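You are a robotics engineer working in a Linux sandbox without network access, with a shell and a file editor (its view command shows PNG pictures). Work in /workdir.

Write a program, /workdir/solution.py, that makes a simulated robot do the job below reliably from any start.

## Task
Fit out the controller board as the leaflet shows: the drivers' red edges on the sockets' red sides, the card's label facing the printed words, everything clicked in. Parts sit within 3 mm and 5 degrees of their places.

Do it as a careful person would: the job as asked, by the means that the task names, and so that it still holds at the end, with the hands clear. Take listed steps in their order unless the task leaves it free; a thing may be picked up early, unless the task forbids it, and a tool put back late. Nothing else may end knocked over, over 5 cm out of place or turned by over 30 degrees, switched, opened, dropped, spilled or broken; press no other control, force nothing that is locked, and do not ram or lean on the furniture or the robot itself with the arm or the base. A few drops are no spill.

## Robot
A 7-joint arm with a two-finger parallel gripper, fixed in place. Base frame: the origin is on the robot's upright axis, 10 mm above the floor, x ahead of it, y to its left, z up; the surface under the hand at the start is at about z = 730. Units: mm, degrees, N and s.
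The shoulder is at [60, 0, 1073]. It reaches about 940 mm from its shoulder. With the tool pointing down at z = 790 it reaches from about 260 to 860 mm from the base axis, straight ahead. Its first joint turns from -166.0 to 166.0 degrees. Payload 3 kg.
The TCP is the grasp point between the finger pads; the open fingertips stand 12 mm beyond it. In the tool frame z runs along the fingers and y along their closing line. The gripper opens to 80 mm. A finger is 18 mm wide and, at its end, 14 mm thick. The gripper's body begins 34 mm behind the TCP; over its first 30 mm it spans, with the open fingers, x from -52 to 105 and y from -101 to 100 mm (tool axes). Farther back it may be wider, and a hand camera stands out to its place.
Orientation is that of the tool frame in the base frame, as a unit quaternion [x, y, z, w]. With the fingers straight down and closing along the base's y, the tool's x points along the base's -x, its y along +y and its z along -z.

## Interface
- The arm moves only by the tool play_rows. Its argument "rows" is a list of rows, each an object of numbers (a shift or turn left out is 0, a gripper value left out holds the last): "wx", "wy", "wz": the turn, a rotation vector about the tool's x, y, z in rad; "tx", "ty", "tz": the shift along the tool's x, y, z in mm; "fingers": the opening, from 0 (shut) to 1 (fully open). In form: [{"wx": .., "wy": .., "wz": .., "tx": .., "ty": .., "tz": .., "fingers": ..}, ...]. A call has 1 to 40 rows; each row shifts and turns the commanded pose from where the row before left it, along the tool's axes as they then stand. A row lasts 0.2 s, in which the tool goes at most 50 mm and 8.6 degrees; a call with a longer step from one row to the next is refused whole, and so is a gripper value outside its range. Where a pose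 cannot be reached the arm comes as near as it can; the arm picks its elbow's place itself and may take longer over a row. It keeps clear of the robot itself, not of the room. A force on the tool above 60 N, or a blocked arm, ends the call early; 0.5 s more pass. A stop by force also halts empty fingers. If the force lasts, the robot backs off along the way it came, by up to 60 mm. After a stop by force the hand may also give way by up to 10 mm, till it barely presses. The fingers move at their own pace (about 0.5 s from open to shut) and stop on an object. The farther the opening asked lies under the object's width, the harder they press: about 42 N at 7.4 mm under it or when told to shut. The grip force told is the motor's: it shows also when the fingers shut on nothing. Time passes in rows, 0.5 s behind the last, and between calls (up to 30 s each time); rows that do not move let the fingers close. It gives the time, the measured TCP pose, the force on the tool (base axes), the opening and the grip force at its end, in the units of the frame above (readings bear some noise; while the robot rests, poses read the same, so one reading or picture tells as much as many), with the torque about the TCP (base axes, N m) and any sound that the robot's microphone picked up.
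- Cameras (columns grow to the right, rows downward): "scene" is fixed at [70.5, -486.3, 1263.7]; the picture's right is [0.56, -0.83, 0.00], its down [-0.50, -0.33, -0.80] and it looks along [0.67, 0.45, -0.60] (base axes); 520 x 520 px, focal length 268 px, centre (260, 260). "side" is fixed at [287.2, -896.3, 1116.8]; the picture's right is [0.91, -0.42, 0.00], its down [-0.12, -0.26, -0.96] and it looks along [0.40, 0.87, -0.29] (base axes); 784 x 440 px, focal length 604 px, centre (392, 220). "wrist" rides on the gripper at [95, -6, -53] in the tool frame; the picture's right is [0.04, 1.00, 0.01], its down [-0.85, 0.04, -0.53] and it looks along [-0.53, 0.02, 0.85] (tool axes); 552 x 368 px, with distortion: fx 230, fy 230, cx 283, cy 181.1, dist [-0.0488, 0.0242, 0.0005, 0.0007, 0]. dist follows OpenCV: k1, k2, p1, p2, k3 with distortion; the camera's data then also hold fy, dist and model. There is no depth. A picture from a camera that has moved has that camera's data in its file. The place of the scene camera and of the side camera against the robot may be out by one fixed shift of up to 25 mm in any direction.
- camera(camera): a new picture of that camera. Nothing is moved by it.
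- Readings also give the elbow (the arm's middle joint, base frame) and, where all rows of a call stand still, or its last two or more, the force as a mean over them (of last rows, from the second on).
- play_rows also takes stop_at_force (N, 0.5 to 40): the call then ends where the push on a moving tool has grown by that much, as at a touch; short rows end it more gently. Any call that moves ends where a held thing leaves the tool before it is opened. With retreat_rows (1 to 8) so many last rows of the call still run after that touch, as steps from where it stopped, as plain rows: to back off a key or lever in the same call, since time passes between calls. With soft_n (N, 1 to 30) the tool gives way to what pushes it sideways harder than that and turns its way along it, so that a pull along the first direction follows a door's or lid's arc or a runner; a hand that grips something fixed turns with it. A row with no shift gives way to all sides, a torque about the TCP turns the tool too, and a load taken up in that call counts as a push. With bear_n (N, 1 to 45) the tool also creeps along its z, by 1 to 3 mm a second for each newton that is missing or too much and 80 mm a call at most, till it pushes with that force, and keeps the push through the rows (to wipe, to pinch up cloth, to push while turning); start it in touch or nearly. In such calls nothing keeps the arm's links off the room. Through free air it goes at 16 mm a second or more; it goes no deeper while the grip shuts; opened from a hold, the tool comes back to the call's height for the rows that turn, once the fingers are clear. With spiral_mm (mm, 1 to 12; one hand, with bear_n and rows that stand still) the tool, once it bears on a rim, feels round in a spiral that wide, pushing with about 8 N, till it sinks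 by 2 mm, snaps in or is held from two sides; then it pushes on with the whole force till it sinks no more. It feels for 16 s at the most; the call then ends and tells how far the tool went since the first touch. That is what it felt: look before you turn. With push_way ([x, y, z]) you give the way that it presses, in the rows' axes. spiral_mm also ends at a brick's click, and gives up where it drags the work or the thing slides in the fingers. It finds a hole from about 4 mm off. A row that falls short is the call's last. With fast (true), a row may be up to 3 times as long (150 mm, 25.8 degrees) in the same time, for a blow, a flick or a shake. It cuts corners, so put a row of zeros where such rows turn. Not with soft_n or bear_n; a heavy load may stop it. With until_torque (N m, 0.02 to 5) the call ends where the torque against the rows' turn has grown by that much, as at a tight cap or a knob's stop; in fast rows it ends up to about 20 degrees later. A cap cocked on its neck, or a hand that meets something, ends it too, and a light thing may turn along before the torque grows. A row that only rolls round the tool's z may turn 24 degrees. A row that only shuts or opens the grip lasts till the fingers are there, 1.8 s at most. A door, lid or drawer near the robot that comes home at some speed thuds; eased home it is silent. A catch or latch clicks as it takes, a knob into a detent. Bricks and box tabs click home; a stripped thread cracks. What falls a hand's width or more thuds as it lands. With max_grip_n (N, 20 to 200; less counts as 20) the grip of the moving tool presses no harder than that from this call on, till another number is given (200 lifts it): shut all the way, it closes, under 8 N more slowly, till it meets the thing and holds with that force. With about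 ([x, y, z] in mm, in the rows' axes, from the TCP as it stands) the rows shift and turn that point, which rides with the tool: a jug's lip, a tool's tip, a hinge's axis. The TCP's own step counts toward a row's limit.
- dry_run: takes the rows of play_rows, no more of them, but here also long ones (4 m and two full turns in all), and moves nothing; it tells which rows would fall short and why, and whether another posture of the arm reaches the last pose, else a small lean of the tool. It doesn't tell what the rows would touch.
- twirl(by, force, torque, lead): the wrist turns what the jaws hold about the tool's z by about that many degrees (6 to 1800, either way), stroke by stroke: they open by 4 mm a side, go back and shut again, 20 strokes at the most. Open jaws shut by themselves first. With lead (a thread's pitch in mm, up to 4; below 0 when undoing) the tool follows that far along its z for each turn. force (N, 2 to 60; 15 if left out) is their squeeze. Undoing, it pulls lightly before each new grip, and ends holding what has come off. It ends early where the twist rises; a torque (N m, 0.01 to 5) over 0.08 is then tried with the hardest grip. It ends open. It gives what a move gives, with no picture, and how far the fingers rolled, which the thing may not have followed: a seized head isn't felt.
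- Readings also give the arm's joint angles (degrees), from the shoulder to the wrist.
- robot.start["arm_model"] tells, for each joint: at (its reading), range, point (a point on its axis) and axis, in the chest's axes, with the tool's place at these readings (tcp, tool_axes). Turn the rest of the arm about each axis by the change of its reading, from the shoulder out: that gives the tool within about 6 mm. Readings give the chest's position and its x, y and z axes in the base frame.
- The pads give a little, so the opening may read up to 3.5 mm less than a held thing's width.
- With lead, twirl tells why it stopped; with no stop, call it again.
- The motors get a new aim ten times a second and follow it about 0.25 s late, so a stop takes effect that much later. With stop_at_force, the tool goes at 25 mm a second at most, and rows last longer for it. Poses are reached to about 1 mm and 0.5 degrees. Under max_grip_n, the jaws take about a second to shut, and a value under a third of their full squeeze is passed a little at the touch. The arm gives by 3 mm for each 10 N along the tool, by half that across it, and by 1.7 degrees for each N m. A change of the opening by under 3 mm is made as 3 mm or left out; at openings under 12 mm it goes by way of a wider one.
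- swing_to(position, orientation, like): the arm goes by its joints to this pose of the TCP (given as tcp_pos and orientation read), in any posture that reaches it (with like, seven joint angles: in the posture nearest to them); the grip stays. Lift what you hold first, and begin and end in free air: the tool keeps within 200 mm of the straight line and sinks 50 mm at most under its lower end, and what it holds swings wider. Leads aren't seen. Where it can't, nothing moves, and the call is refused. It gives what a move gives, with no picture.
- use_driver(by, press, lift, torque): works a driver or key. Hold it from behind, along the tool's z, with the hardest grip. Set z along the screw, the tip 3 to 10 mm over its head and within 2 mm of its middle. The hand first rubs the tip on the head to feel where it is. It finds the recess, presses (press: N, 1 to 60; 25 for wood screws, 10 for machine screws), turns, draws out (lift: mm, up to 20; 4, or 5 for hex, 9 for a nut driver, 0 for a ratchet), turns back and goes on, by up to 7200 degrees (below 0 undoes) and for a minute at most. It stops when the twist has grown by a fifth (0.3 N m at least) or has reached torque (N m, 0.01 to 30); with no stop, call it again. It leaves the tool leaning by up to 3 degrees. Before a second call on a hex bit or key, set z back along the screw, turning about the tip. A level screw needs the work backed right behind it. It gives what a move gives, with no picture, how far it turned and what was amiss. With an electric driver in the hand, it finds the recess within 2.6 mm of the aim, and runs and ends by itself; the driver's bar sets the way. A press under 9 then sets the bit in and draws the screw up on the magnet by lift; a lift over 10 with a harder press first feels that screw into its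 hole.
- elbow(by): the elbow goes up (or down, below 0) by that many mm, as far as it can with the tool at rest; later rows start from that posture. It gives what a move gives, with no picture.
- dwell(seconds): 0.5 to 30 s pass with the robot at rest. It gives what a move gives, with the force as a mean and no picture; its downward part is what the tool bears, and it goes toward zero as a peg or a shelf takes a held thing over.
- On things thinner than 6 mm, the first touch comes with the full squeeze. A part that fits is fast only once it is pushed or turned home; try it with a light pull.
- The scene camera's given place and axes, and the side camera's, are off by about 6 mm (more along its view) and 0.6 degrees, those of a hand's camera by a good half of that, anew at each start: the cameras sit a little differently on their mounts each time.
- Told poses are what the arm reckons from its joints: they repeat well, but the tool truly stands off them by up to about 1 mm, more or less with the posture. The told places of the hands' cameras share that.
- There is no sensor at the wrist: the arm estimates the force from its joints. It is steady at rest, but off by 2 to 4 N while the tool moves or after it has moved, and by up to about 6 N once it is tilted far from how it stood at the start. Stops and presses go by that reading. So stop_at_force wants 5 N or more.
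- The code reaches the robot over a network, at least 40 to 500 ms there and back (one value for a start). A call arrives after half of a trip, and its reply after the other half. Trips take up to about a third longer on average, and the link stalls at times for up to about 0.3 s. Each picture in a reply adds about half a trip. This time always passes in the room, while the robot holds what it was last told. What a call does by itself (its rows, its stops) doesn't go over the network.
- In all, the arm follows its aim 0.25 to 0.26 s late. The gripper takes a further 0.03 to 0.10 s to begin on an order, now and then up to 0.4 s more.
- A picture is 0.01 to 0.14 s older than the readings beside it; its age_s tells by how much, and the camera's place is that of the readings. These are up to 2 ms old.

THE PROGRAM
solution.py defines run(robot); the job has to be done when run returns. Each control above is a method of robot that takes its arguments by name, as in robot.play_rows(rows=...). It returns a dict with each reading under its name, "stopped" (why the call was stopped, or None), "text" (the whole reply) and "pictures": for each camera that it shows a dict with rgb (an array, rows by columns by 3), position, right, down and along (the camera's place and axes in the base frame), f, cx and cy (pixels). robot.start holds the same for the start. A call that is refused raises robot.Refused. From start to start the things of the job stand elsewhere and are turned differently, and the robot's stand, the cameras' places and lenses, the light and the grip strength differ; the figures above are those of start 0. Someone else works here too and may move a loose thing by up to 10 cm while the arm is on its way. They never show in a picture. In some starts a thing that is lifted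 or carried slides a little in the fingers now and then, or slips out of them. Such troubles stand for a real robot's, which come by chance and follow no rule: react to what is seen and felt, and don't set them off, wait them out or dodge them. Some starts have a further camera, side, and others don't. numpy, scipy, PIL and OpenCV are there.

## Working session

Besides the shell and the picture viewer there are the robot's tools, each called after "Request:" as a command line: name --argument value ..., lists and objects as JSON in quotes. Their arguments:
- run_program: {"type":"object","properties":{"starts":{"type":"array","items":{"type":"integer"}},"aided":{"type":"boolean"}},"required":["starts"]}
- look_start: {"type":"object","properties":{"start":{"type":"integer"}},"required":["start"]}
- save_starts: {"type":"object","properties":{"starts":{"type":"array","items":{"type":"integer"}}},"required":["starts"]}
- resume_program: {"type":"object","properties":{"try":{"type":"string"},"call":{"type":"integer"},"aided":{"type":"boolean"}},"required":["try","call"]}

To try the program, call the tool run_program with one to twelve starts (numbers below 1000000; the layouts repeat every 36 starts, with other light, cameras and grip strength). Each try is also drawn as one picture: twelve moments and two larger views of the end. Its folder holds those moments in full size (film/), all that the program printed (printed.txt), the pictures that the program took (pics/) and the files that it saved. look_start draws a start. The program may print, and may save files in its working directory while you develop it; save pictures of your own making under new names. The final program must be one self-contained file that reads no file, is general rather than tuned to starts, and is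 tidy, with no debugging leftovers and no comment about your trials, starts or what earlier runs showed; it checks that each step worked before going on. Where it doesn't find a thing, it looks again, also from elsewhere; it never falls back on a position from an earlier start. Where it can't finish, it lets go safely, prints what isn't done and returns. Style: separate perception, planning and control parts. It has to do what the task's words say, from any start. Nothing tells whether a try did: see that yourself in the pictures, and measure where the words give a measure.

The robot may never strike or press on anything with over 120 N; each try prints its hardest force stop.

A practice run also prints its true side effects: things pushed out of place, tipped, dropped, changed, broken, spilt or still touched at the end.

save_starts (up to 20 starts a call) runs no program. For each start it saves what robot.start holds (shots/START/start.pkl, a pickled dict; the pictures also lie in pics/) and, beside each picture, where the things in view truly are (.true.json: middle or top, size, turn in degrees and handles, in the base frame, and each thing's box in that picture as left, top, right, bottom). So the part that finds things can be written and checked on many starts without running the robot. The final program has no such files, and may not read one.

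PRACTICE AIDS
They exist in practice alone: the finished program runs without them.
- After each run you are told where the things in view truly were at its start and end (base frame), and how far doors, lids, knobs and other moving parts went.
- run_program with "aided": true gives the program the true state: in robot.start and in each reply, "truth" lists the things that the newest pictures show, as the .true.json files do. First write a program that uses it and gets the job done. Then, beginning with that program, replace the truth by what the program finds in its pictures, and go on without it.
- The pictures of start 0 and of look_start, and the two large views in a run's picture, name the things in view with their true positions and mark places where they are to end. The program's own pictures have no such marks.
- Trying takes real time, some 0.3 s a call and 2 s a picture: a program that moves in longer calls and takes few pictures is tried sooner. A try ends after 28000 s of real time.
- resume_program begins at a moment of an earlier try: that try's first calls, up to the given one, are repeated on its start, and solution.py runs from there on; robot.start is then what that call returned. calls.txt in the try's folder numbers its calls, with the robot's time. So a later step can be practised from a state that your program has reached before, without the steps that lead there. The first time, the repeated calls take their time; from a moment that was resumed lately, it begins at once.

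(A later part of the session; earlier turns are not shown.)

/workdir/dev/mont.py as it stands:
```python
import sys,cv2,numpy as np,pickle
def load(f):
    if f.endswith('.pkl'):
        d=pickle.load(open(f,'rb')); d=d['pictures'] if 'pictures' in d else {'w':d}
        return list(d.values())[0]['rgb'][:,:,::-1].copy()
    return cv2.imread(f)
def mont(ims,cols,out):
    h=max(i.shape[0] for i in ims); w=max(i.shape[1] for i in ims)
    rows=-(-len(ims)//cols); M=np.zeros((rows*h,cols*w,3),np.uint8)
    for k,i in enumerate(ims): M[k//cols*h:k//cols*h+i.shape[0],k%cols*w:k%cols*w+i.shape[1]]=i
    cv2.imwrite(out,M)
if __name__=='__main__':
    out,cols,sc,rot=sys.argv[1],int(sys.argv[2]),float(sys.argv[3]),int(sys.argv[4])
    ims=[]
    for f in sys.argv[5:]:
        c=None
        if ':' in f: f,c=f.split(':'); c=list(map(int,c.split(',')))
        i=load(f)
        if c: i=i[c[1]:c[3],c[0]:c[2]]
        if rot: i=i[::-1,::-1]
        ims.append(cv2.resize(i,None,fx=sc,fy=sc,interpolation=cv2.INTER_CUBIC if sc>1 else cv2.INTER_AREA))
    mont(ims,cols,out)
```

Request:
run_program --starts '[0]' --aided true

```text
start 0: the program crashed; ended at 24 s after 10 calls; force stops 0; side effects: controller driver1 is still touched; picture: runs/010_start0/film.png
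truly, at the start (base frame, mm): stepper driver middle [590.0, 72.0, 747.0], turned -66.0 degrees; stepper driver middle [533.0, 21.0, 747.0], turned -44.0 degrees; stepper driver middle [541.0, 166.0, 747.0], turned -162.0 degrees; stepper driver middle [713.0, -66.0, 747.0], turned -6.0 degrees; stepper driver middle [715.0, -123.0, 747.0], turned -1.0 degrees; red fuse middle [697.0, -383.0, 742.0], turned -145.0 degrees; yellow fuse middle [576.0, -366.0, 742.0], turned 138.0 degrees; memory card middle [618.0, -364.0, 755.0], turned -97.0 degrees; two-way terminal plug middle [716.0, -242.0, 746.0], turned 22.0 degrees; four-way terminal plug middle [552.0, -268.0, 746.0], turned -116.0 degrees; fan bracket middle [689.0, 107.0, 753.0], turned 129.0 degrees; controller board middle [620.0, -116.0, 763.0], turned -84.0 degrees; controller kit board middle [644.0, -113.0, 740.0], turned -84.0 degrees
truly, at the end (base frame, mm): stepper driver middle [590.0, 72.0, 747.0], turned -66.0 degrees; stepper driver middle [412.0, -134.0, 749.0], turned -84.0 degrees; stepper driver middle [541.0, 166.0, 747.0], turned -162.0 degrees; stepper driver middle [713.0, -66.0, 747.0], turned -6.0 degrees; stepper driver middle [715.0, -123.0, 747.0], turned -1.0 degrees; red fuse middle [697.0, -383.0, 742.0], turned -145.0 degrees; yellow fuse middle [576.0, -366.0, 742.0], turned 138.0 degrees; memory card middle [618.0, -364.0, 755.0], turned -97.0 degrees; two-way terminal plug middle [716.0, -242.0, 746.0], turned 22.0 degrees; four-way terminal plug middle [552.0, -268.0, 746.0], turned -116.0 degrees; fan bracket middle [689.0, 107.0, 753.0], turned 129.0 degrees; controller board middle [620.0, -116.0, 763.0], turned -84.0 degrees; controller kit board middle [644.0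, -113.0, 740.0], turned -84.0 degrees
pre 2.9 z 781.9 err [0.14 0.47 0.2 ] F [-0.6, 0.3, 0.6] w 32.2 0.1 
down 4.5 z 756.1 err [-0.06  0.37 -0.6 ] F [0.2, 0.5, 1.3] w 32.2 0.0 
grip 5.7 z 756.3 err [-0.06  0.37 -0.4 ] F [0.2, 0.4, 1.4] w 19.4 42.4 
carry 11.9 z 747.6 err [-0.19  0.53 -0.1 ] F [-0.5, 0.7, 1.2] w 19.4 42.1 
grip 13.1 z 747.7 err [-0.19  0.63  0.  ] F [-0.5, 0.8, 1.4] w 32.2 0.1 
tilt 16.5 z 750.0 err [-0.41  0.15 -0.7 ] F [-4.0, -0.6, 2.7] w 32.2 0.1 
grip 18.2 z 750.1 err [-0.51  0.25 -0.6 ] F [-3.8, -0.8, 2.5] w 19.1 42.3 
tilt 36.599999999999966 16.05215367277151
 23.1 z 751.6 err [ 0.06  0.06 -0.15] F [1.0, 0.5, 2.2] w 19.1 42.5 
Traceback (most recent call last):
  File "solution.py", line 182, in run
    a.go(up(a.aim,30),up(G,30),up(G,5),step=10); a.shot('driver1'); a.go(G,step=2,tag='set'); a.grip(32); a.go(up(G,30)); truth(a.shot('driver2'),'driver')
                                                                    ~~~~^^^^^^^^^^^^^^^^^^^^
  File "solution.py", line 139, in go
    for T in ps: assert angle(T[:3,2],-EZ)<66 and apply(T,[[95,0,-50],[109,0,-69.5],[-52,0,-47]])[:,2].min()>731.5,T
                        ^^^^^^^^^^^^^^^^^^^^^^^^^^^^^^^^^^^^^^^^^^^^^^^^^^^^^^^^^^^^^^^^^^^^^^^^^^^^^^^^^^^^^^^^^^
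AssertionError: [[   0.08   -1.     -0.06  413.64]
 [  -0.8    -0.1     0.59 -147.06]
 [  -0.6     0.     -0.8   746.75]
 [   0.      0.      0.      1.  ]]
```

```bash
cd /workdir; R=$(ls -d runs/* | tail -1); grep -vE "^(pre|down|carry| [0-9]|  *$)|104 .736" $R/printed.txt | cut -c1-130 | head -100; python3 dev/mont.py /tmp/a.png 6 1.2 1 $(for f in $R/driver*.pkl $R/fuse*.pkl $R/plug*.pkl $R/fan*.pkl; do echo $f:160,150,410,368; done)
```

```text
grip 5.7 z 756.3 err [-0.06  0.37 -0.4 ] F [0.2, 0.4, 1.4] w 19.4 42.4 
grip 13.1 z 747.7 err [-0.19  0.63  0.  ] F [-0.5, 0.8, 1.4] w 32.2 0.1 
tilt 16.5 z 750.0 err [-0.41  0.15 -0.7 ] F [-4.0, -0.6, 2.7] w 32.2 0.1 
grip 18.2 z 750.1 err [-0.51  0.25 -0.6 ] F [-3.8, -0.8, 2.5] w 19.1 42.3 
tilt 36.599999999999966 16.05215367277151
Traceback (most recent call last):
  File "solution.py", line 182, in run
    a.go(up(a.aim,30),up(G,30),up(G,5),step=10); a.shot('driver1'); a.go(G,step=2,tag='set'); a.grip(32); a.go(up(G,30)); truth(a.
                                                                    ~~~~^^^^^^^^^^^^^^^^^^^^
  File "solution.py", line 139, in go
    for T in ps: assert angle(T[:3,2],-EZ)<66 and apply(T,[[95,0,-50],[109,0,-69.5],[-52,0,-47]])[:,2].min()>731.5,T
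                        ^^^^^^^^^^^^^^^^^^^^^^^^^^^^^^^^^^^^^^^^^^^^^^^^^^^^^^^^^^^^^^^^^^^^^^^^^^^^^^^^^^^^^^^^^^
AssertionError: [[   0.08   -1.     -0.06  413.64]
 [  -0.8    -0.1     0.59 -147.06]
 [  -0.6     0.     -0.8   746.75]
 [   0.      0.      0.      1.  ]]Traceback (most recent call last):
  File "/workdir/dev/mont.py", line 18, in <module>
    i=load(f)
  File "/workdir/dev/mont.py", line 4, in load
    d=pickle.load(open(f,'rb')); d=d['pictures'] if 'pictures' in d else {'w':d}
                  ~~~~^^^^^^^^
FileNotFoundError: [Errno 2] No such file or directory: 'runs/010_start0/fuse*.pkl'
```

View /tmp/a.png

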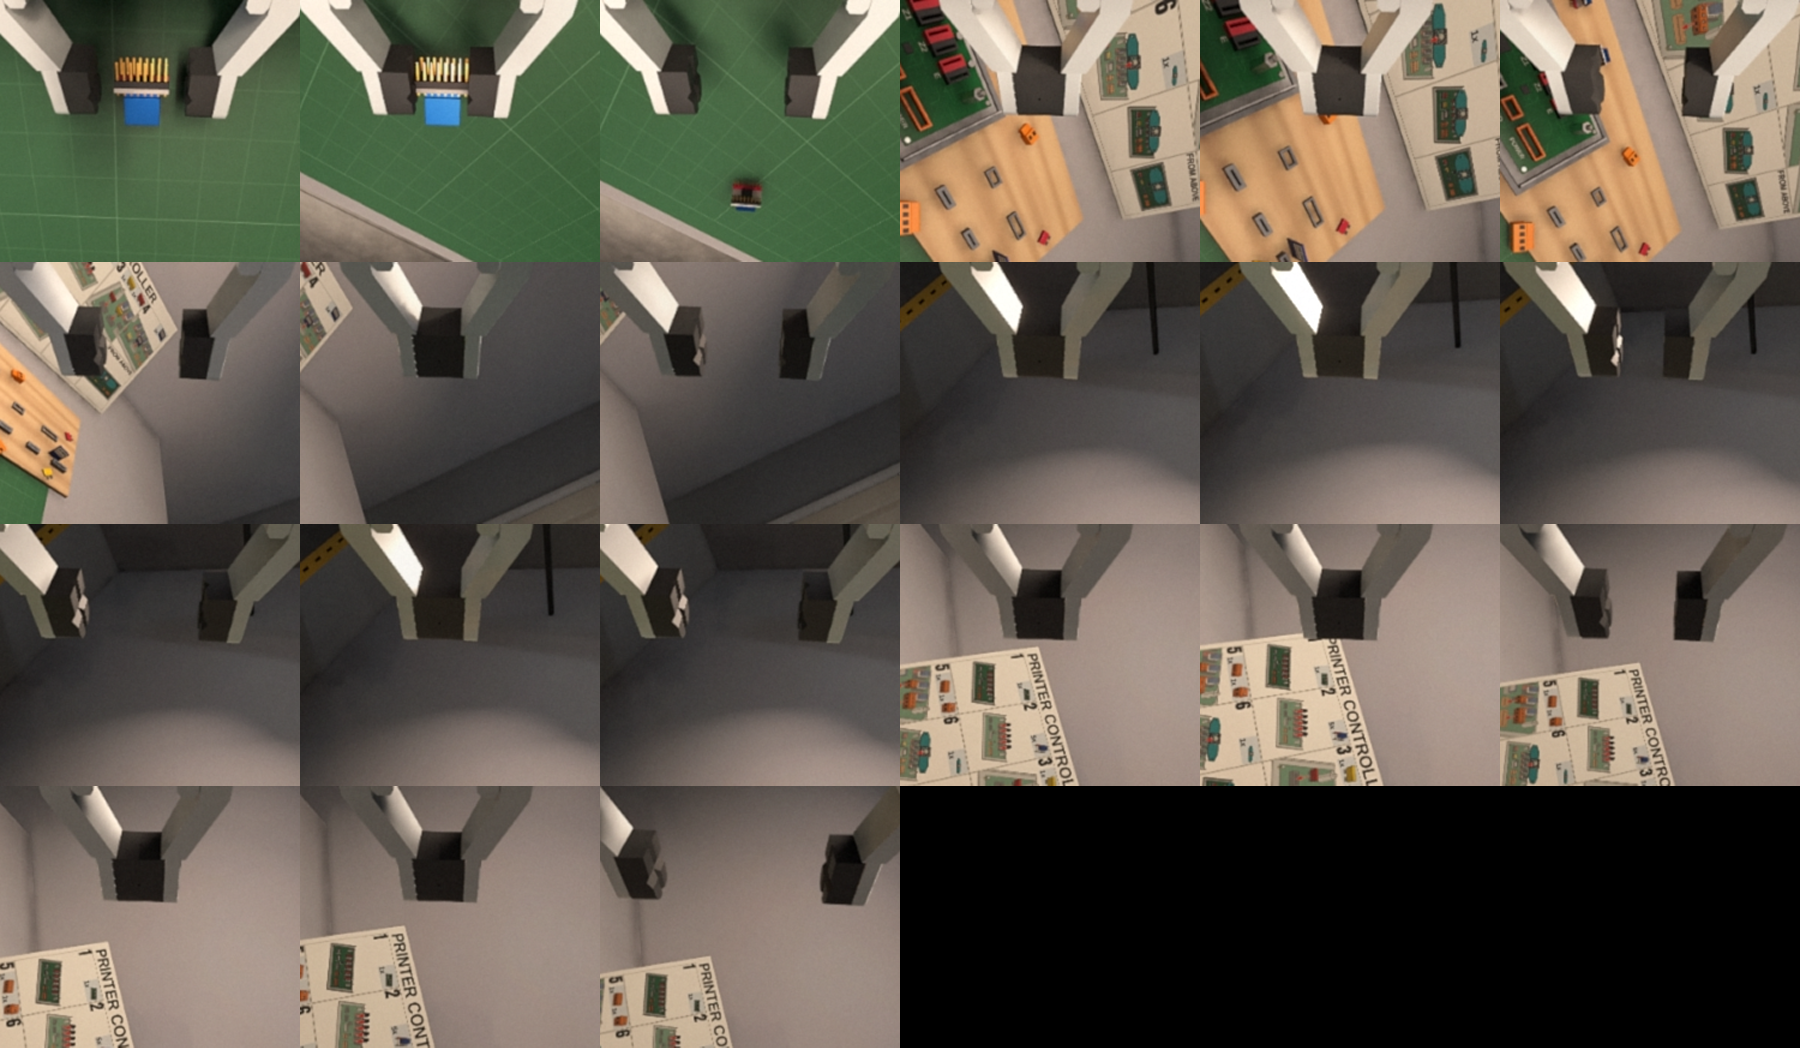

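```bash
cd /workdir && ls -la . src dev runs && cat src/00_head.py
```

```text
.:
total 44
drwxr-xr-x  8 agent agent  4096 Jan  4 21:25 .
drwxr-xr-x 22 root  root   4096 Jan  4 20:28 ..
drwxr-xr-x  2 agent agent  4096 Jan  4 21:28 dev
drwxr-xr-x  2 agent agent  4096 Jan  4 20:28 pics
drwxr-xr-x 10 agent agent  4096 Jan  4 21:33 runs
drwxr-xr-x 42 agent agent  4096 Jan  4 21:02 shots
-rw-r--r--  1 agent agent 10153 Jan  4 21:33 solution.py
drwxr-xr-x  2 agent agent  4096 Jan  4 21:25 src
drwxr-xr-x  3 agent agent  4096 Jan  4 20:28 start0

dev:
total 68560
drwxr-xr-x 2 agent agent     4096 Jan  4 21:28 .
drwxr-xr-x 8 agent agent     4096 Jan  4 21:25 ..
-rw-r--r-- 1 agent agent     3202 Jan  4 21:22 base0.py
-rw-r--r-- 1 agent agent     2717 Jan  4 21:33 base1.py
-rw-r--r-- 1 agent agent     5844 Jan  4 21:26 board.pkl
-rw-r--r-- 1 agent agent     3177 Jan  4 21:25 fit_board.py
-rw-r--r-- 1 agent agent     2604 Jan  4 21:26 fit_parts.py
-rw-r--r-- 1 agent agent     2807 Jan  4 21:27 fit_parts2.py
-rw-r--r-- 1 agent agent     5334 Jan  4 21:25 geo.py
-rw-r--r-- 1 agent agent      973 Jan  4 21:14 mont.py
-rw-r--r-- 1 agent agent 70155162 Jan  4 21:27 views.pkl

runs:
total 40
drwxr-xr-x 10 agent agent 4096 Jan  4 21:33 .
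drwxr-xr-x  8 agent agent 4096 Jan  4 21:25 ..
drwxr-xr-x  3 agent agent 4096 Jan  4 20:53 002_start1
drwxr-xr-x  4 agent agent 4096 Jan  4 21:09 004_start0
drwxr-xr-x  4 agent agent 4096 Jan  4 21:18 005_start0
drwxr-xr-x  4 agent agent 4096 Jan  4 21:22 006_start0
drwxr-xr-x  4 agent agent 4096 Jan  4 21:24 007_start0
drwxr-xr-x  4 agent agent 4096 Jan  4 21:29 008_start0
drwxr-xr-x  4 agent agent 4096 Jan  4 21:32 009_start0
drwxr-xr-x  4 agent agent 4096 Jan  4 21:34 010_start0

src:
total 12
drwxr-xr-x 2 agent agent 4096 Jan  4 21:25 .
drwxr-xr-x 8 agent agent 4096 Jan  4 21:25 ..
-rw-r--r-- 1 agent agent 3550 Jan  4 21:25 00_head.py
"""Fit out the printer controller board: five drivers, two fuses, the card, two plugs, the fan.

The file has five parts: geometry, the kit's drawings, perception, planning and control.
Lengths are mm, angles degrees; poses are 4 x 4 matrices in the base frame unless named otherwise.
"""
import itertools

import cv2
import numpy as np
from scipy import ndimage
from scipy.spatial.transform import Rotation

# ======================================================================================
# Geometry
# ======================================================================================

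EX, EY, EZ = np.eye(3)


def unit(v):
    v = np.asarray(v, float)
    return v / np.maximum(np.linalg.norm(v, axis=-1, keepdims=True), 1e-12)


def pose(rot=None, at=(0, 0, 0)):
    T = np.eye(4)
    if rot is not None:
        T[:3, :3] = rot
    T[:3, 3] = at
    return T


def shift(*at):
    return pose(at=at if len(at) == 3 else at[0])


def turn(axis, degrees):
    return pose(cv2.Rodrigues(unit(axis) * np.radians(degrees))[0])


def twist(step):
    """The pose of a small step: three shifts and a rotation vector (rad)."""
    return pose(cv2.Rodrigues(np.array(step[3:6], float))[0], step[:3])


def inverse(T):
    return pose(T[:3, :3].T, -T[:3, :3].T @ T[:3, 3])


def apply(T, points):
    return np.asarray(points, float) @ T[:3, :3].T + T[:3, 3]


def rotvec(rot):
    return Rotation.from_matrix(rot[:3, :3]).as_rotvec()


def gap(A, B):
    """Distance and angle between two poses."""
    cos = (np.trace(A[:3, :3].T @ B[:3, :3]) - 1) / 2
    return np.linalg.norm(A[:3, 3] - B[:3, 3]), np.degrees(np.arccos(np.clip(cos, -1, 1)))


def angle(a, b):
    return np.degrees(np.arccos(np.clip(unit(a) @ unit(b), -1, 1)))


def heading(v):
    return np.degrees(np.arctan2(v[1], v[0]))


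def wrap(degrees):
    return (degrees + 180) % 360 - 180


def box(size, z, x=0.0, y=0.0):
    """An axis-parallel box as [low corner, high corner], from its footprint and its z range."""
    return np.array([[x - size[0] / 2, y - size[1] / 2, z[0]], [x + size[0] / 2, y + size[1] / 2, z[1]]], float)


def corners(b):
    return np.array(list(itertools.product(*np.transpose(b))))


def blocked(origins, ways, boxes, shrink=0.08):
    """Which rays run into one of the boxes."""
    hit = np.zeros(np.broadcast_shapes(np.shape(origins), np.shape(ways))[:-1], bool)
    slope = 1 / np.where(np.abs(ways) < 1e-9, 1e-9, ways)
    for low, high in boxes:
        a, b = (low + shrink - origins) * slope, (high - shrink - origins) * slope
        hit |= np.maximum(a, b).min(-1) > np.maximum(np.minimum(a, b).max(-1), 0)
    return hit


def box_distance(points, boxes):
    """Signed distance of each point to the nearest of the boxes."""
    boxes = np.asarray(boxes)
    d = np.abs(points[..., None, :] - boxes.mean(1)) - (boxes[:, 1] - boxes[:, 0]) / 2
    return (np.linalg.norm(np.maximum(d, 0), axis=-1) + np.minimum(d.max(-1), 0)).min(-1)


def loop(points):
    points = np.asarray(points, float)
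    return list(zip(points, np.roll(points, -1, 0)))


def rim(size, z, x=0.0, y=0.0):
    return loop([(x + a * size[0] / 2, y + b * size[1] / 2, z) for a, b in ((-1, -1), (1, -1), (1, 1), (-1, 1))])


def circle(radius, z, x=0.0, y=0.0, sides=12):
    a = np.arange(sides) * 2 * np.pi / sides
    radius = radius / np.cos(np.pi / sides)
    return loop(np.c_[x + radius * np.cos(a), y + radius * np.sin(a), np.full(sides, z)])


def box_lines(b):
    return [(p, q) for p, q in itertools.combinations(corners(b), 2) if np.sum(p != q) == 1]
```

```bash
cd /workdir && cat dev/base1.py && sed -n '/^def run/,$p' solution.py
```

```text
import pickle,time
np.set_printoptions(precision=2,suppress=True,linewidth=200)
DOWN=pose(np.diag([-1.,1,-1]))
def hand(at,yaw,tilt=0): return shift(at)@turn(EZ,yaw)@DOWN@turn(EY,-tilt)
def hyaw(T):
    az=heading(T[:3,3]-[60,0,0]); return az+45+wrap(heading(T[:3,1])-90-az-45)
class Arm:
    def __init__(s,robot):
        s.r=robot; s.take(robot.start); s.aim=s.T.copy()
    def take(s,o):
        s.o=o; s.T=pose(Rotation.from_quat(o['orientation']).as_matrix(),o['tcp_pos']); s.F=np.array(o['wrist_force']); return o
    def path(s,A,B,step=40,deg=7):
        ya,yb=hyaw(A),hyaw(B); a=turn(EZ,-ya)[:3,:3]@A[:3,:3]; b=turn(EZ,-yb)[:3,:3]@B[:3,:3]; w=rotvec(a.T@b)
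        n=max(1,int(np.ceil(max(np.linalg.norm(B[:3,3]-A[:3,3])/step,np.hypot(yb-ya,np.degrees(np.linalg.norm(w)))/deg))))
        return [pose(turn(EZ,ya+(yb-ya)*f)[:3,:3]@a@cv2.Rodrigues(w*f)[0],A[:3,3]+f*(B[:3,3]-A[:3,3])) for f in np.arange(1,n+1)/n]
    def go(s,*Ts,step=40,fingers=None,tag='',still=0,**k):
        ps=[s.aim]
        for T in Ts: ps+=s.path(ps[-1],T,step)
        ps+=[ps[-1]]*still
        for T in ps: assert angle(T[:3,2],-EZ)<66 and apply(T,[[95,0,-50],[109,0,-69.5],[-52,0,-47]])[:,2].min()>731.5,T
        rows=[dict(zip('tx ty tz wx wy wz'.split(),[*(D:=inverse(A)@B)[:3,3],*rotvec(D)])) for A,B in zip(ps,ps[1:])]
        if fingers is not None: rows[0]['fingers']=fingers/80
        for i in range(0,len(rows),40): o=s.take(s.r.play_rows(rows=rows[i:i+40],**k))
        s.aim=ps[-1].copy(); s.log(tag)
        assert not o['stopped'] and 'out of reach' not in o['text']
        if o['stopped'] or 'bear_n' in k: s.aim[2,3]=s.T[2,3]
        return o
    def log(s,tag):
        o=s.o; ex=[l for l in o['text'].split('\n') if l.split(':')[0] not in ('t','tcp_pos','orientation','wrist_force','wrist_torque','width','gripper_force','joint angles','elbow','chest position','chest axes','mean force') and not l.startswith('joints allow')]
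        print(tag,o['t'],'z',o['tcp_pos'][2],'err',s.T[:3,3]-s.aim[:3,3],'F',o['wrist_force'],'w',o['width'],o['gripper_force'],[e[:90] for e in ex] or '')
    def grip(s,w,tag='grip',**k):
        s.take(s.r.play_rows(rows=[dict(fingers=w/80)],**k)); s.log(tag)
    def shot(s,name,cam='wrist'):
        o=s.r.camera(camera=cam)
        pickle.dump(dict(o,arm=(s.T[:3,3],s.T[:3,:3])),open(name+'.pkl','wb'))
        return o
def up(T,h): return shift(0,0,h)@T
S=0.994; BOARD=shift(620.32,-115.92,739.71)@turn(EZ,-84.36)
def W(*p): return apply(BOARD,np.array(p)*S)
def truth(o,name):
    for t in o['truth'] if isinstance(o['truth'],list) else o['truth']['things']:
        if name in t['name']: print('   TRUE',t['name'],t['centre'],t.get('yaw'),t.get('tilt'),t.get('foot_top_z'))
def run(robot):
    a=Arm(robot); TZ=730.7
    def pick(G,w,tag):
        a.go(up(a.aim,max(0,850-a.aim[2,3])),up(G,850-G[2,3]),up(G,25),fingers=w,tag='pre'); a.go(G,step=8,tag='down'); a.grip(0); assert a.o['width']>1
    def carry(G,h=3): a.go(up(a.aim,850-a.aim[2,3]),up(G,850-G[2,3]),up(G,25),up(G,h+5),up(G,h),tag='carry')
    def push(I,name,hs):
        for h in hs:
            a.go(up(I,h),tag=f'h{h}')
            if a.F[2]>45 or 'heard' in a.o['text']: break
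        a.shot(name+'3'); a.go(up(I,a.T[2,3]-I[2,3]))
    def stage(P,G,h):
        H=inverse(G)@P; c=W(0,-210,0); G=turn(EZ,95.64-heading(P[:3,2]))@G; G[:3,3]=[c[0],c[1],TZ+h]; carry(G,0); return G@H
    def right(P,at,left=0):
        P2=turn(np.cross(P[:3,2],EZ),angle(P[:3,2],EZ)-left)@P; P2[:3,3]=at; return P2
    # driver
    P=shift(531.06,22.93,747.38)@turn(EZ,-43.8)@turn(EY,103.6)@turn(EZ,180)
    G=hand([531.06,22.93,739.7+17],-43.8); pick(G,32,'d'); P=stage(P,G,17); a.grip(32)
    c=apply(P,[0,0,2]); G=hand([c[0],c[1],TZ+20],95.64,-56); G=shift(-G[:3,2]*[6,6,0])@G
    a.go(up(a.aim,30),up(G,20),G,step=10,tag='tilt'); a.shot('driver0'); a.grip(0); H=inverse(G)@P
    P2=right(P,[c[0],c[1],TZ+8.5+1.2],11); G=P2@inverse(H); print('tilt',angle(G[:3,2],-EZ),G[2,3]-TZ)
    a.go(up(a.aim,30),up(G,30),up(G,5),step=10); a.shot('driver1'); a.go(G,step=2,tag='set'); a.grip(32); a.go(up(G,30)); truth(a.shot('driver2'),'driver')
    P2=shift(BOARD[:3,0]*1.5)@right(P,[c[0],c[1],TZ+8.5])
    G=hand(apply(P2,[0,0,11]),95.64); a.go(up(G,30),G,step=10); a.grip(0)
    I=hand(W(0,24,18.1)+[0,0,19.5],95.64); carry(I,2); a.shot('driver2b'); push(I,'driver',np.arange(0,-30,-1.5))
    a.grip(30); a.go(up(I,40)); truth(a.shot('driver4'),'driver')
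    # fuse
    P=shift(573.97,-367.72,741.87)@turn(EZ,138.4)@turn(EX,88)
    c=apply(P,[0,0,6]); G=hand([c[0],c[1],739.7+12.3],48.4); pick(G,28,'f'); P=stage(P,G,12.3); a.grip(28)
    G=hand([0,0,0],95.64,-52); G=shift(np.r_[apply(P,[0,0,7])[:2],TZ+0.1]-apply(G,[-9,0,12]))@G
    a.go(up(a.aim,40),up(G,40),G,step=10,tag='tilt'); a.shot('fuse0'); a.grip(0); H=inverse(a.T)@P
    P2=right(P,W(150,-41,8+6.5)); I=shift(P2[:3,3])@turn(EZ,-90)@shift(-P2[:3,3])@P2@inverse(H)
    print('tilt',angle(I[:3,2],-EZ),hyaw(I))
    carry(I,2); a.shot('fuse1')
    for h in(0,-2,-4,-6): a.go(up(I,h),tag=f'h{h}')
    a.grip(28); a.go(up(I,50)); truth(a.shot('fuse2'),'yellow f')
    G=hand(W(150,-41,8+2+12),95.64); pick(G,16,'f')
    I=hand(W(-36,-28,18.6+6.5+14),95.64); carry(I,2); a.shot('fuse2b'); push(I,'fuse',np.arange(0,-30,-1.5))
    a.grip(16); a.go(up(I,40)); truth(a.shot('fuse4'),'yellow f')
    # plug
    P=shift(555.04,-269.28,746.21)@turn(EZ,-116)@turn(EX,90)@turn(EZ,180)
    c=apply(P,[0,0,7]); G=hand([c[0],c[1],739.7+14],-26); pick(G,42,'f'); P=stage(P,G,14); a.grip(42)
    G=hand([0,0,0],95.64,-54); G=shift(np.r_[apply(P,[0,0,7])[:2],TZ+3]-apply(G,[-9,0,12]))@G
    a.go(up(a.aim,40),up(G,40),G,step=10,tag='tilt'); a.shot('plug0'); a.grip(0); H=inverse(G)@P
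    P2=right(P,[P[0,3],P[1,3],TZ+8]); G=P2@inverse(H); print('tilt',angle(G[:3,2],-EZ),G[2,3]-TZ)
    a.go(up(a.aim,30),up(G,30),up(G,5),step=10); a.shot('plug1'); a.go(G,step=2,tag='set'); a.grip(42); a.go(up(G,30)); truth(a.shot('plug2'),'four')
    G=P2@hand([0,0,15],180); a.go(up(G,30),G,step=10,fingers=24); a.grip(0)
    I=hand(W(66,-28,18.6+8+15),95.64); print('front',(I@inverse(G)@P2)[:3,1]); carry(I,2); a.shot('plug2b'); push(I,'plug',np.arange(0,-35,-1.5))
    a.grip(24); a.go(up(I,40)); truth(a.shot('plug4'),'four')
    # fan
    P=pose(Rotation.from_matrix([[-.626,-.78,.01],[.776,-.624,-.094],[.08,-.05,.995]]).as_matrix(),[688.51,106.68,750.47])
    G=P@shift(0,0,13.5)@DOWN; pick(G,60,'n')
    I=hand(W(0,24,46+4+13.5),95.64); carry(I,3); a.shot('fan2b'); push(I,'fan',np.arange(1.5,-35,-1.5))
    a.grip(60); a.go(up(I,40)); truth(a.shot('fan4'),'fan')
    print(' '*3000)
```

```bash
cd /workdir && cat dev/geo.py dev/mont.py
```

```text
exec(open('/workdir/src/00_head.py').read())
import pickle,glob
np.set_printoptions(precision=2,suppress=True,linewidth=200)
class V:
    def __init__(s,f):
        d=pickle.load(open(f,'rb')); w=d['pictures']['wrist']; s.w=w; s.name=f; s.truth=d.get('truth')
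        s.rgb=w['rgb']; s.told=pose(Rotation.from_matrix(np.array([w['right'],w['down'],w['along']]).T).as_matrix(),w['position'])
        s.img=cv2.GaussianBlur(s.rgb.astype(np.float32),(0,0),0.6)
        s.tool=pose(d['arm'][1],d['arm'][0])
    def proj(s,q,df=0):
        w=s.w; k1,k2,p1,p2,k3=w['dist']; z=np.maximum(q[...,2],1e-3); x=q[...,0]/z; y=q[...,1]/z; r=np.minimum(x*x+y*y,4); g=1+k1*r+k2*r*r
        return np.stack([w['f']*(1+df)*(x*g+2*p1*x*y+p2*(r+2*x*x))+w['cx'],w['fy']*(1+df)*(y*g+p1*(r+2*y*y)+2*p2*x*y)+w['cy']],-1)
FING=[box((24,20),(-10,14),0,s*47) for s in(-1,1)]+[box((26,30),(-40,-8),0,s*53) for s in(-1,1)]+[box((60,204),(-100,-32))]
def samples(lines,step,counts=None):
    P=[];D=[];cs=[]
    for i,(a,b) in enumerate(lines):
        L=np.linalg.norm(b-a); n=counts[i] if counts else max(1,int((L-1.5)/step)) if L>0.9 else 0
        cs.append(n)
        for t in (np.arange(n)+1)/(n+1): P.append(a+t*(b-a)); D.append((b-a)/L)
    return np.array(P),np.array(D),cs
def measure(v,uv,nrm,R):
    ts=np.arange(-R-1,R+1.01,0.5); tan=nrm[:,::-1]*[1,-1]
    pr=0
    for o in(-1,0,1):
        m=(uv[:,None]+ts[None,:,None]*nrm[:,None]+o*tan[:,None]).astype(np.float32)
        pr=pr+cv2.remap(v.img,m[...,0],m[...,1],cv2.INTER_CUBIC,borderMode=cv2.BORDER_REPLICATE)/3
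    g=np.linalg.norm(pr[:,2:]-pr[:,:-2],axis=-1); t=ts[2:-2]
    a,b,c=g[:,:-2],g[:,1:-1],g[:,2:]
    sc=np.where((b>=a)&(b>c),b*np.exp(-(t/R)**2*1.5),0); k=sc.argmax(1); i=np.arange(len(k))
    a,b,c=a[i,k],b[i,k],c[i,k]
    return t[k]+0.25*(a-c)/np.minimum(a-2*b+c,-1e-6),np.where(sc[i,k]>0,b,0)
def fit(model,par,free,views,Rs=(5,4,3,2,2,1.5,1.5),step=1.5,pv=(0.25,0.0008),verbose=True):
    """model(par)-> lines, boxes, T ; par includes m0..m5 mount, df; per-view offsets"""
    par=dict(par)
    for i in range(len(views)):
        for j in range(6): par.setdefault(f'v{i}_{j}',0.)
    def cam(p,i): return views[i].told@twist([p[f'm{j}']*(1 if j<3 else .01) for j in range(6)])@twist([p[f'v{i}_{j}']*(1 if j<3 else .01) for j in range(6)])
    names=list(free)+([f'v{i}_{j}' for i in range(len(views)) for j in range(6)] if pv else [])
    for R in Rs:
        lines,boxes,T=model(par); P,D,cs=samples(lines,step); obs=[]
        for i,v in enumerate(views):
            C=cam(par,i); M=inverse(C)@T; e=inverse(M)[:3,3]; q=apply(M,P)
            uv=v.proj(q,par['df']); d=v.proj(apply(M,P+0.1*D),par['df'])-uv
            Pt=apply(inverse(v.tool)@T,P); et=(inverse(v.tool)@C)[:3,3]
            ok=~blocked(P,e-P,boxes)&~blocked(Pt,et-Pt,FING)&(q[:,2]>15)&(uv>6).all(1)&(uv<[545,361]).all(1)&(np.hypot(q[:,0],q[:,1])<1.7*q[:,2])
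            idx=np.flatnonzero(ok)
            if len(idx)<3: obs.append(None); continue
            t=unit(d[idx]); n=t[:,::-1]*[1,-1]; u=uv[idx]
            dd=u[None]-u[:,None]; dn=np.abs((dd*n[:,None]).sum(-1)); dt=np.abs((dd*t[:,None]).sum(-1))
            crowd=((dn>0.5)&(dn<2.6)&(dt<2.5)&(np.abs(t@t.T)>0.95)).any(1)
            off,g=measure(v,u,n,R); w=np.clip((g-2)/10,0,1)*np.where(crowd,0.15,1)
            obs.append((idx,n,u+off[:,None]*n,w))
        def res(p,only=None,cache=None):
            if cache is None:
                l,_,T=model(p); Pw=apply(T,samples(l,step,cs)[0])
            else: Pw=cache
            return np.concatenate([((views[i].proj(apply(inverse(cam(p,i)),Pw[o[0]]),p['df'])-o[2])*o[1]).sum(1) for i,o in enumerate(obs) if o]),Pw
        r,Pw=res(par); w0=np.concatenate([o[3] for o in obs if o]); r=np.where(w0>0,r,0); r0=res(par)[0]
        J=np.array([(res({**par,k:par[k]+1e-4},cache=Pw if k[0]=='v' and '_' in k else None)[0]-r0)/1e-4 for k in names]).T
        pri=np.array([0.02]*len(free)+([1/pv[0]]*3+[0.01/pv[1]]*3)*len(views) if pv else [0.02]*len(free))**2; x0=np.array([0]*len(free)+[par[k] for k in names[len(free):]])
        dx=np.zeros(len(names))
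        for it in range(6):
            e=r+J@dx; w=w0/(1+(e/(0.2*R))**2)
            dx=-np.linalg.solve(J.T@(J*w[:,None])+np.diag(pri+0.3),J.T@(w*r)+pri*x0)
        for k,d in zip(names,dx): par[k]+=d
    if verbose:
        print('n',(w0>0.5).sum(),'med',np.median(np.abs(e[w0>0.5])))
        print(' '.join(f'{k}={par[k]:.3f}' if k in('s','df') else f'{k}={par[k]:.2f}' for k in free))
        if pv: print('view offs rms',np.array([[par[f'v{i}_{j}'] for j in range(6)] for i in range(len(views))]).std(0))
    Pw=res(par)[1]
    return par,[None if not o else views[i].proj(apply(inverse(cam(par,i)),Pw[o[0]]),par['df']) for i,o in enumerate(obs)]
def draw(views,uvs,out,cols=3,size=600,pad=12):
    from mont import mont
    ims=[]
    for v,uv in zip(views,uvs):
        if uv is None: continue
        lo=np.maximum(uv.min(0)-pad,0).astype(int); hi=np.minimum(uv.max(0)+pad,[552,368]).astype(int); k=size/(hi-lo).max()
        im=cv2.resize(v.rgb[lo[1]:hi[1],lo[0]:hi[0],::-1],None,fx=k,fy=k,interpolation=cv2.INTER_CUBIC); im=((im/255.)**0.65*255).astype(np.uint8)
        for p in (uv-lo+0.5)*k-0.5: cv2.circle(im,(int(p[0]*16),int(p[1]*16)),14,(255,255,0),-1,cv2.LINE_AA,4)
        ims.append(im[::-1,::-1])
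    mont(ims,cols,out)
import sys,cv2,numpy as np,pickle
def load(f):
    if f.endswith('.pkl'):
        d=pickle.load(open(f,'rb')); d=d['pictures'] if 'pictures' in d else {'w':d}
        return list(d.values())[0]['rgb'][:,:,::-1].copy()
    return cv2.imread(f)
def mont(ims,cols,out):
    h=max(i.shape[0] for i in ims); w=max(i.shape[1] for i in ims)
    rows=-(-len(ims)//cols); M=np.zeros((rows*h,cols*w,3),np.uint8)
    for k,i in enumerate(ims): M[k//cols*h:k//cols*h+i.shape[0],k%cols*w:k%cols*w+i.shape[1]]=i
    cv2.imwrite(out,M)
if __name__=='__main__':
    out,cols,sc,rot=sys.argv[1],int(sys.argv[2]),float(sys.argv[3]),int(sys.argv[4])
    ims=[]
    for f in sys.argv[5:]:
        c=None
        if ':' in f: f,c=f.split(':'); c=list(map(int,c.split(',')))
        i=load(f)
        if c: i=i[c[1]:c[3],c[0]:c[2]]
        if rot: i=i[::-1,::-1]
        ims.append(cv2.resize(i,None,fx=sc,fy=sc,interpolation=cv2.INTER_CUBIC if sc>1 else cv2.INTER_AREA))
    mont(ims,cols,out)
```

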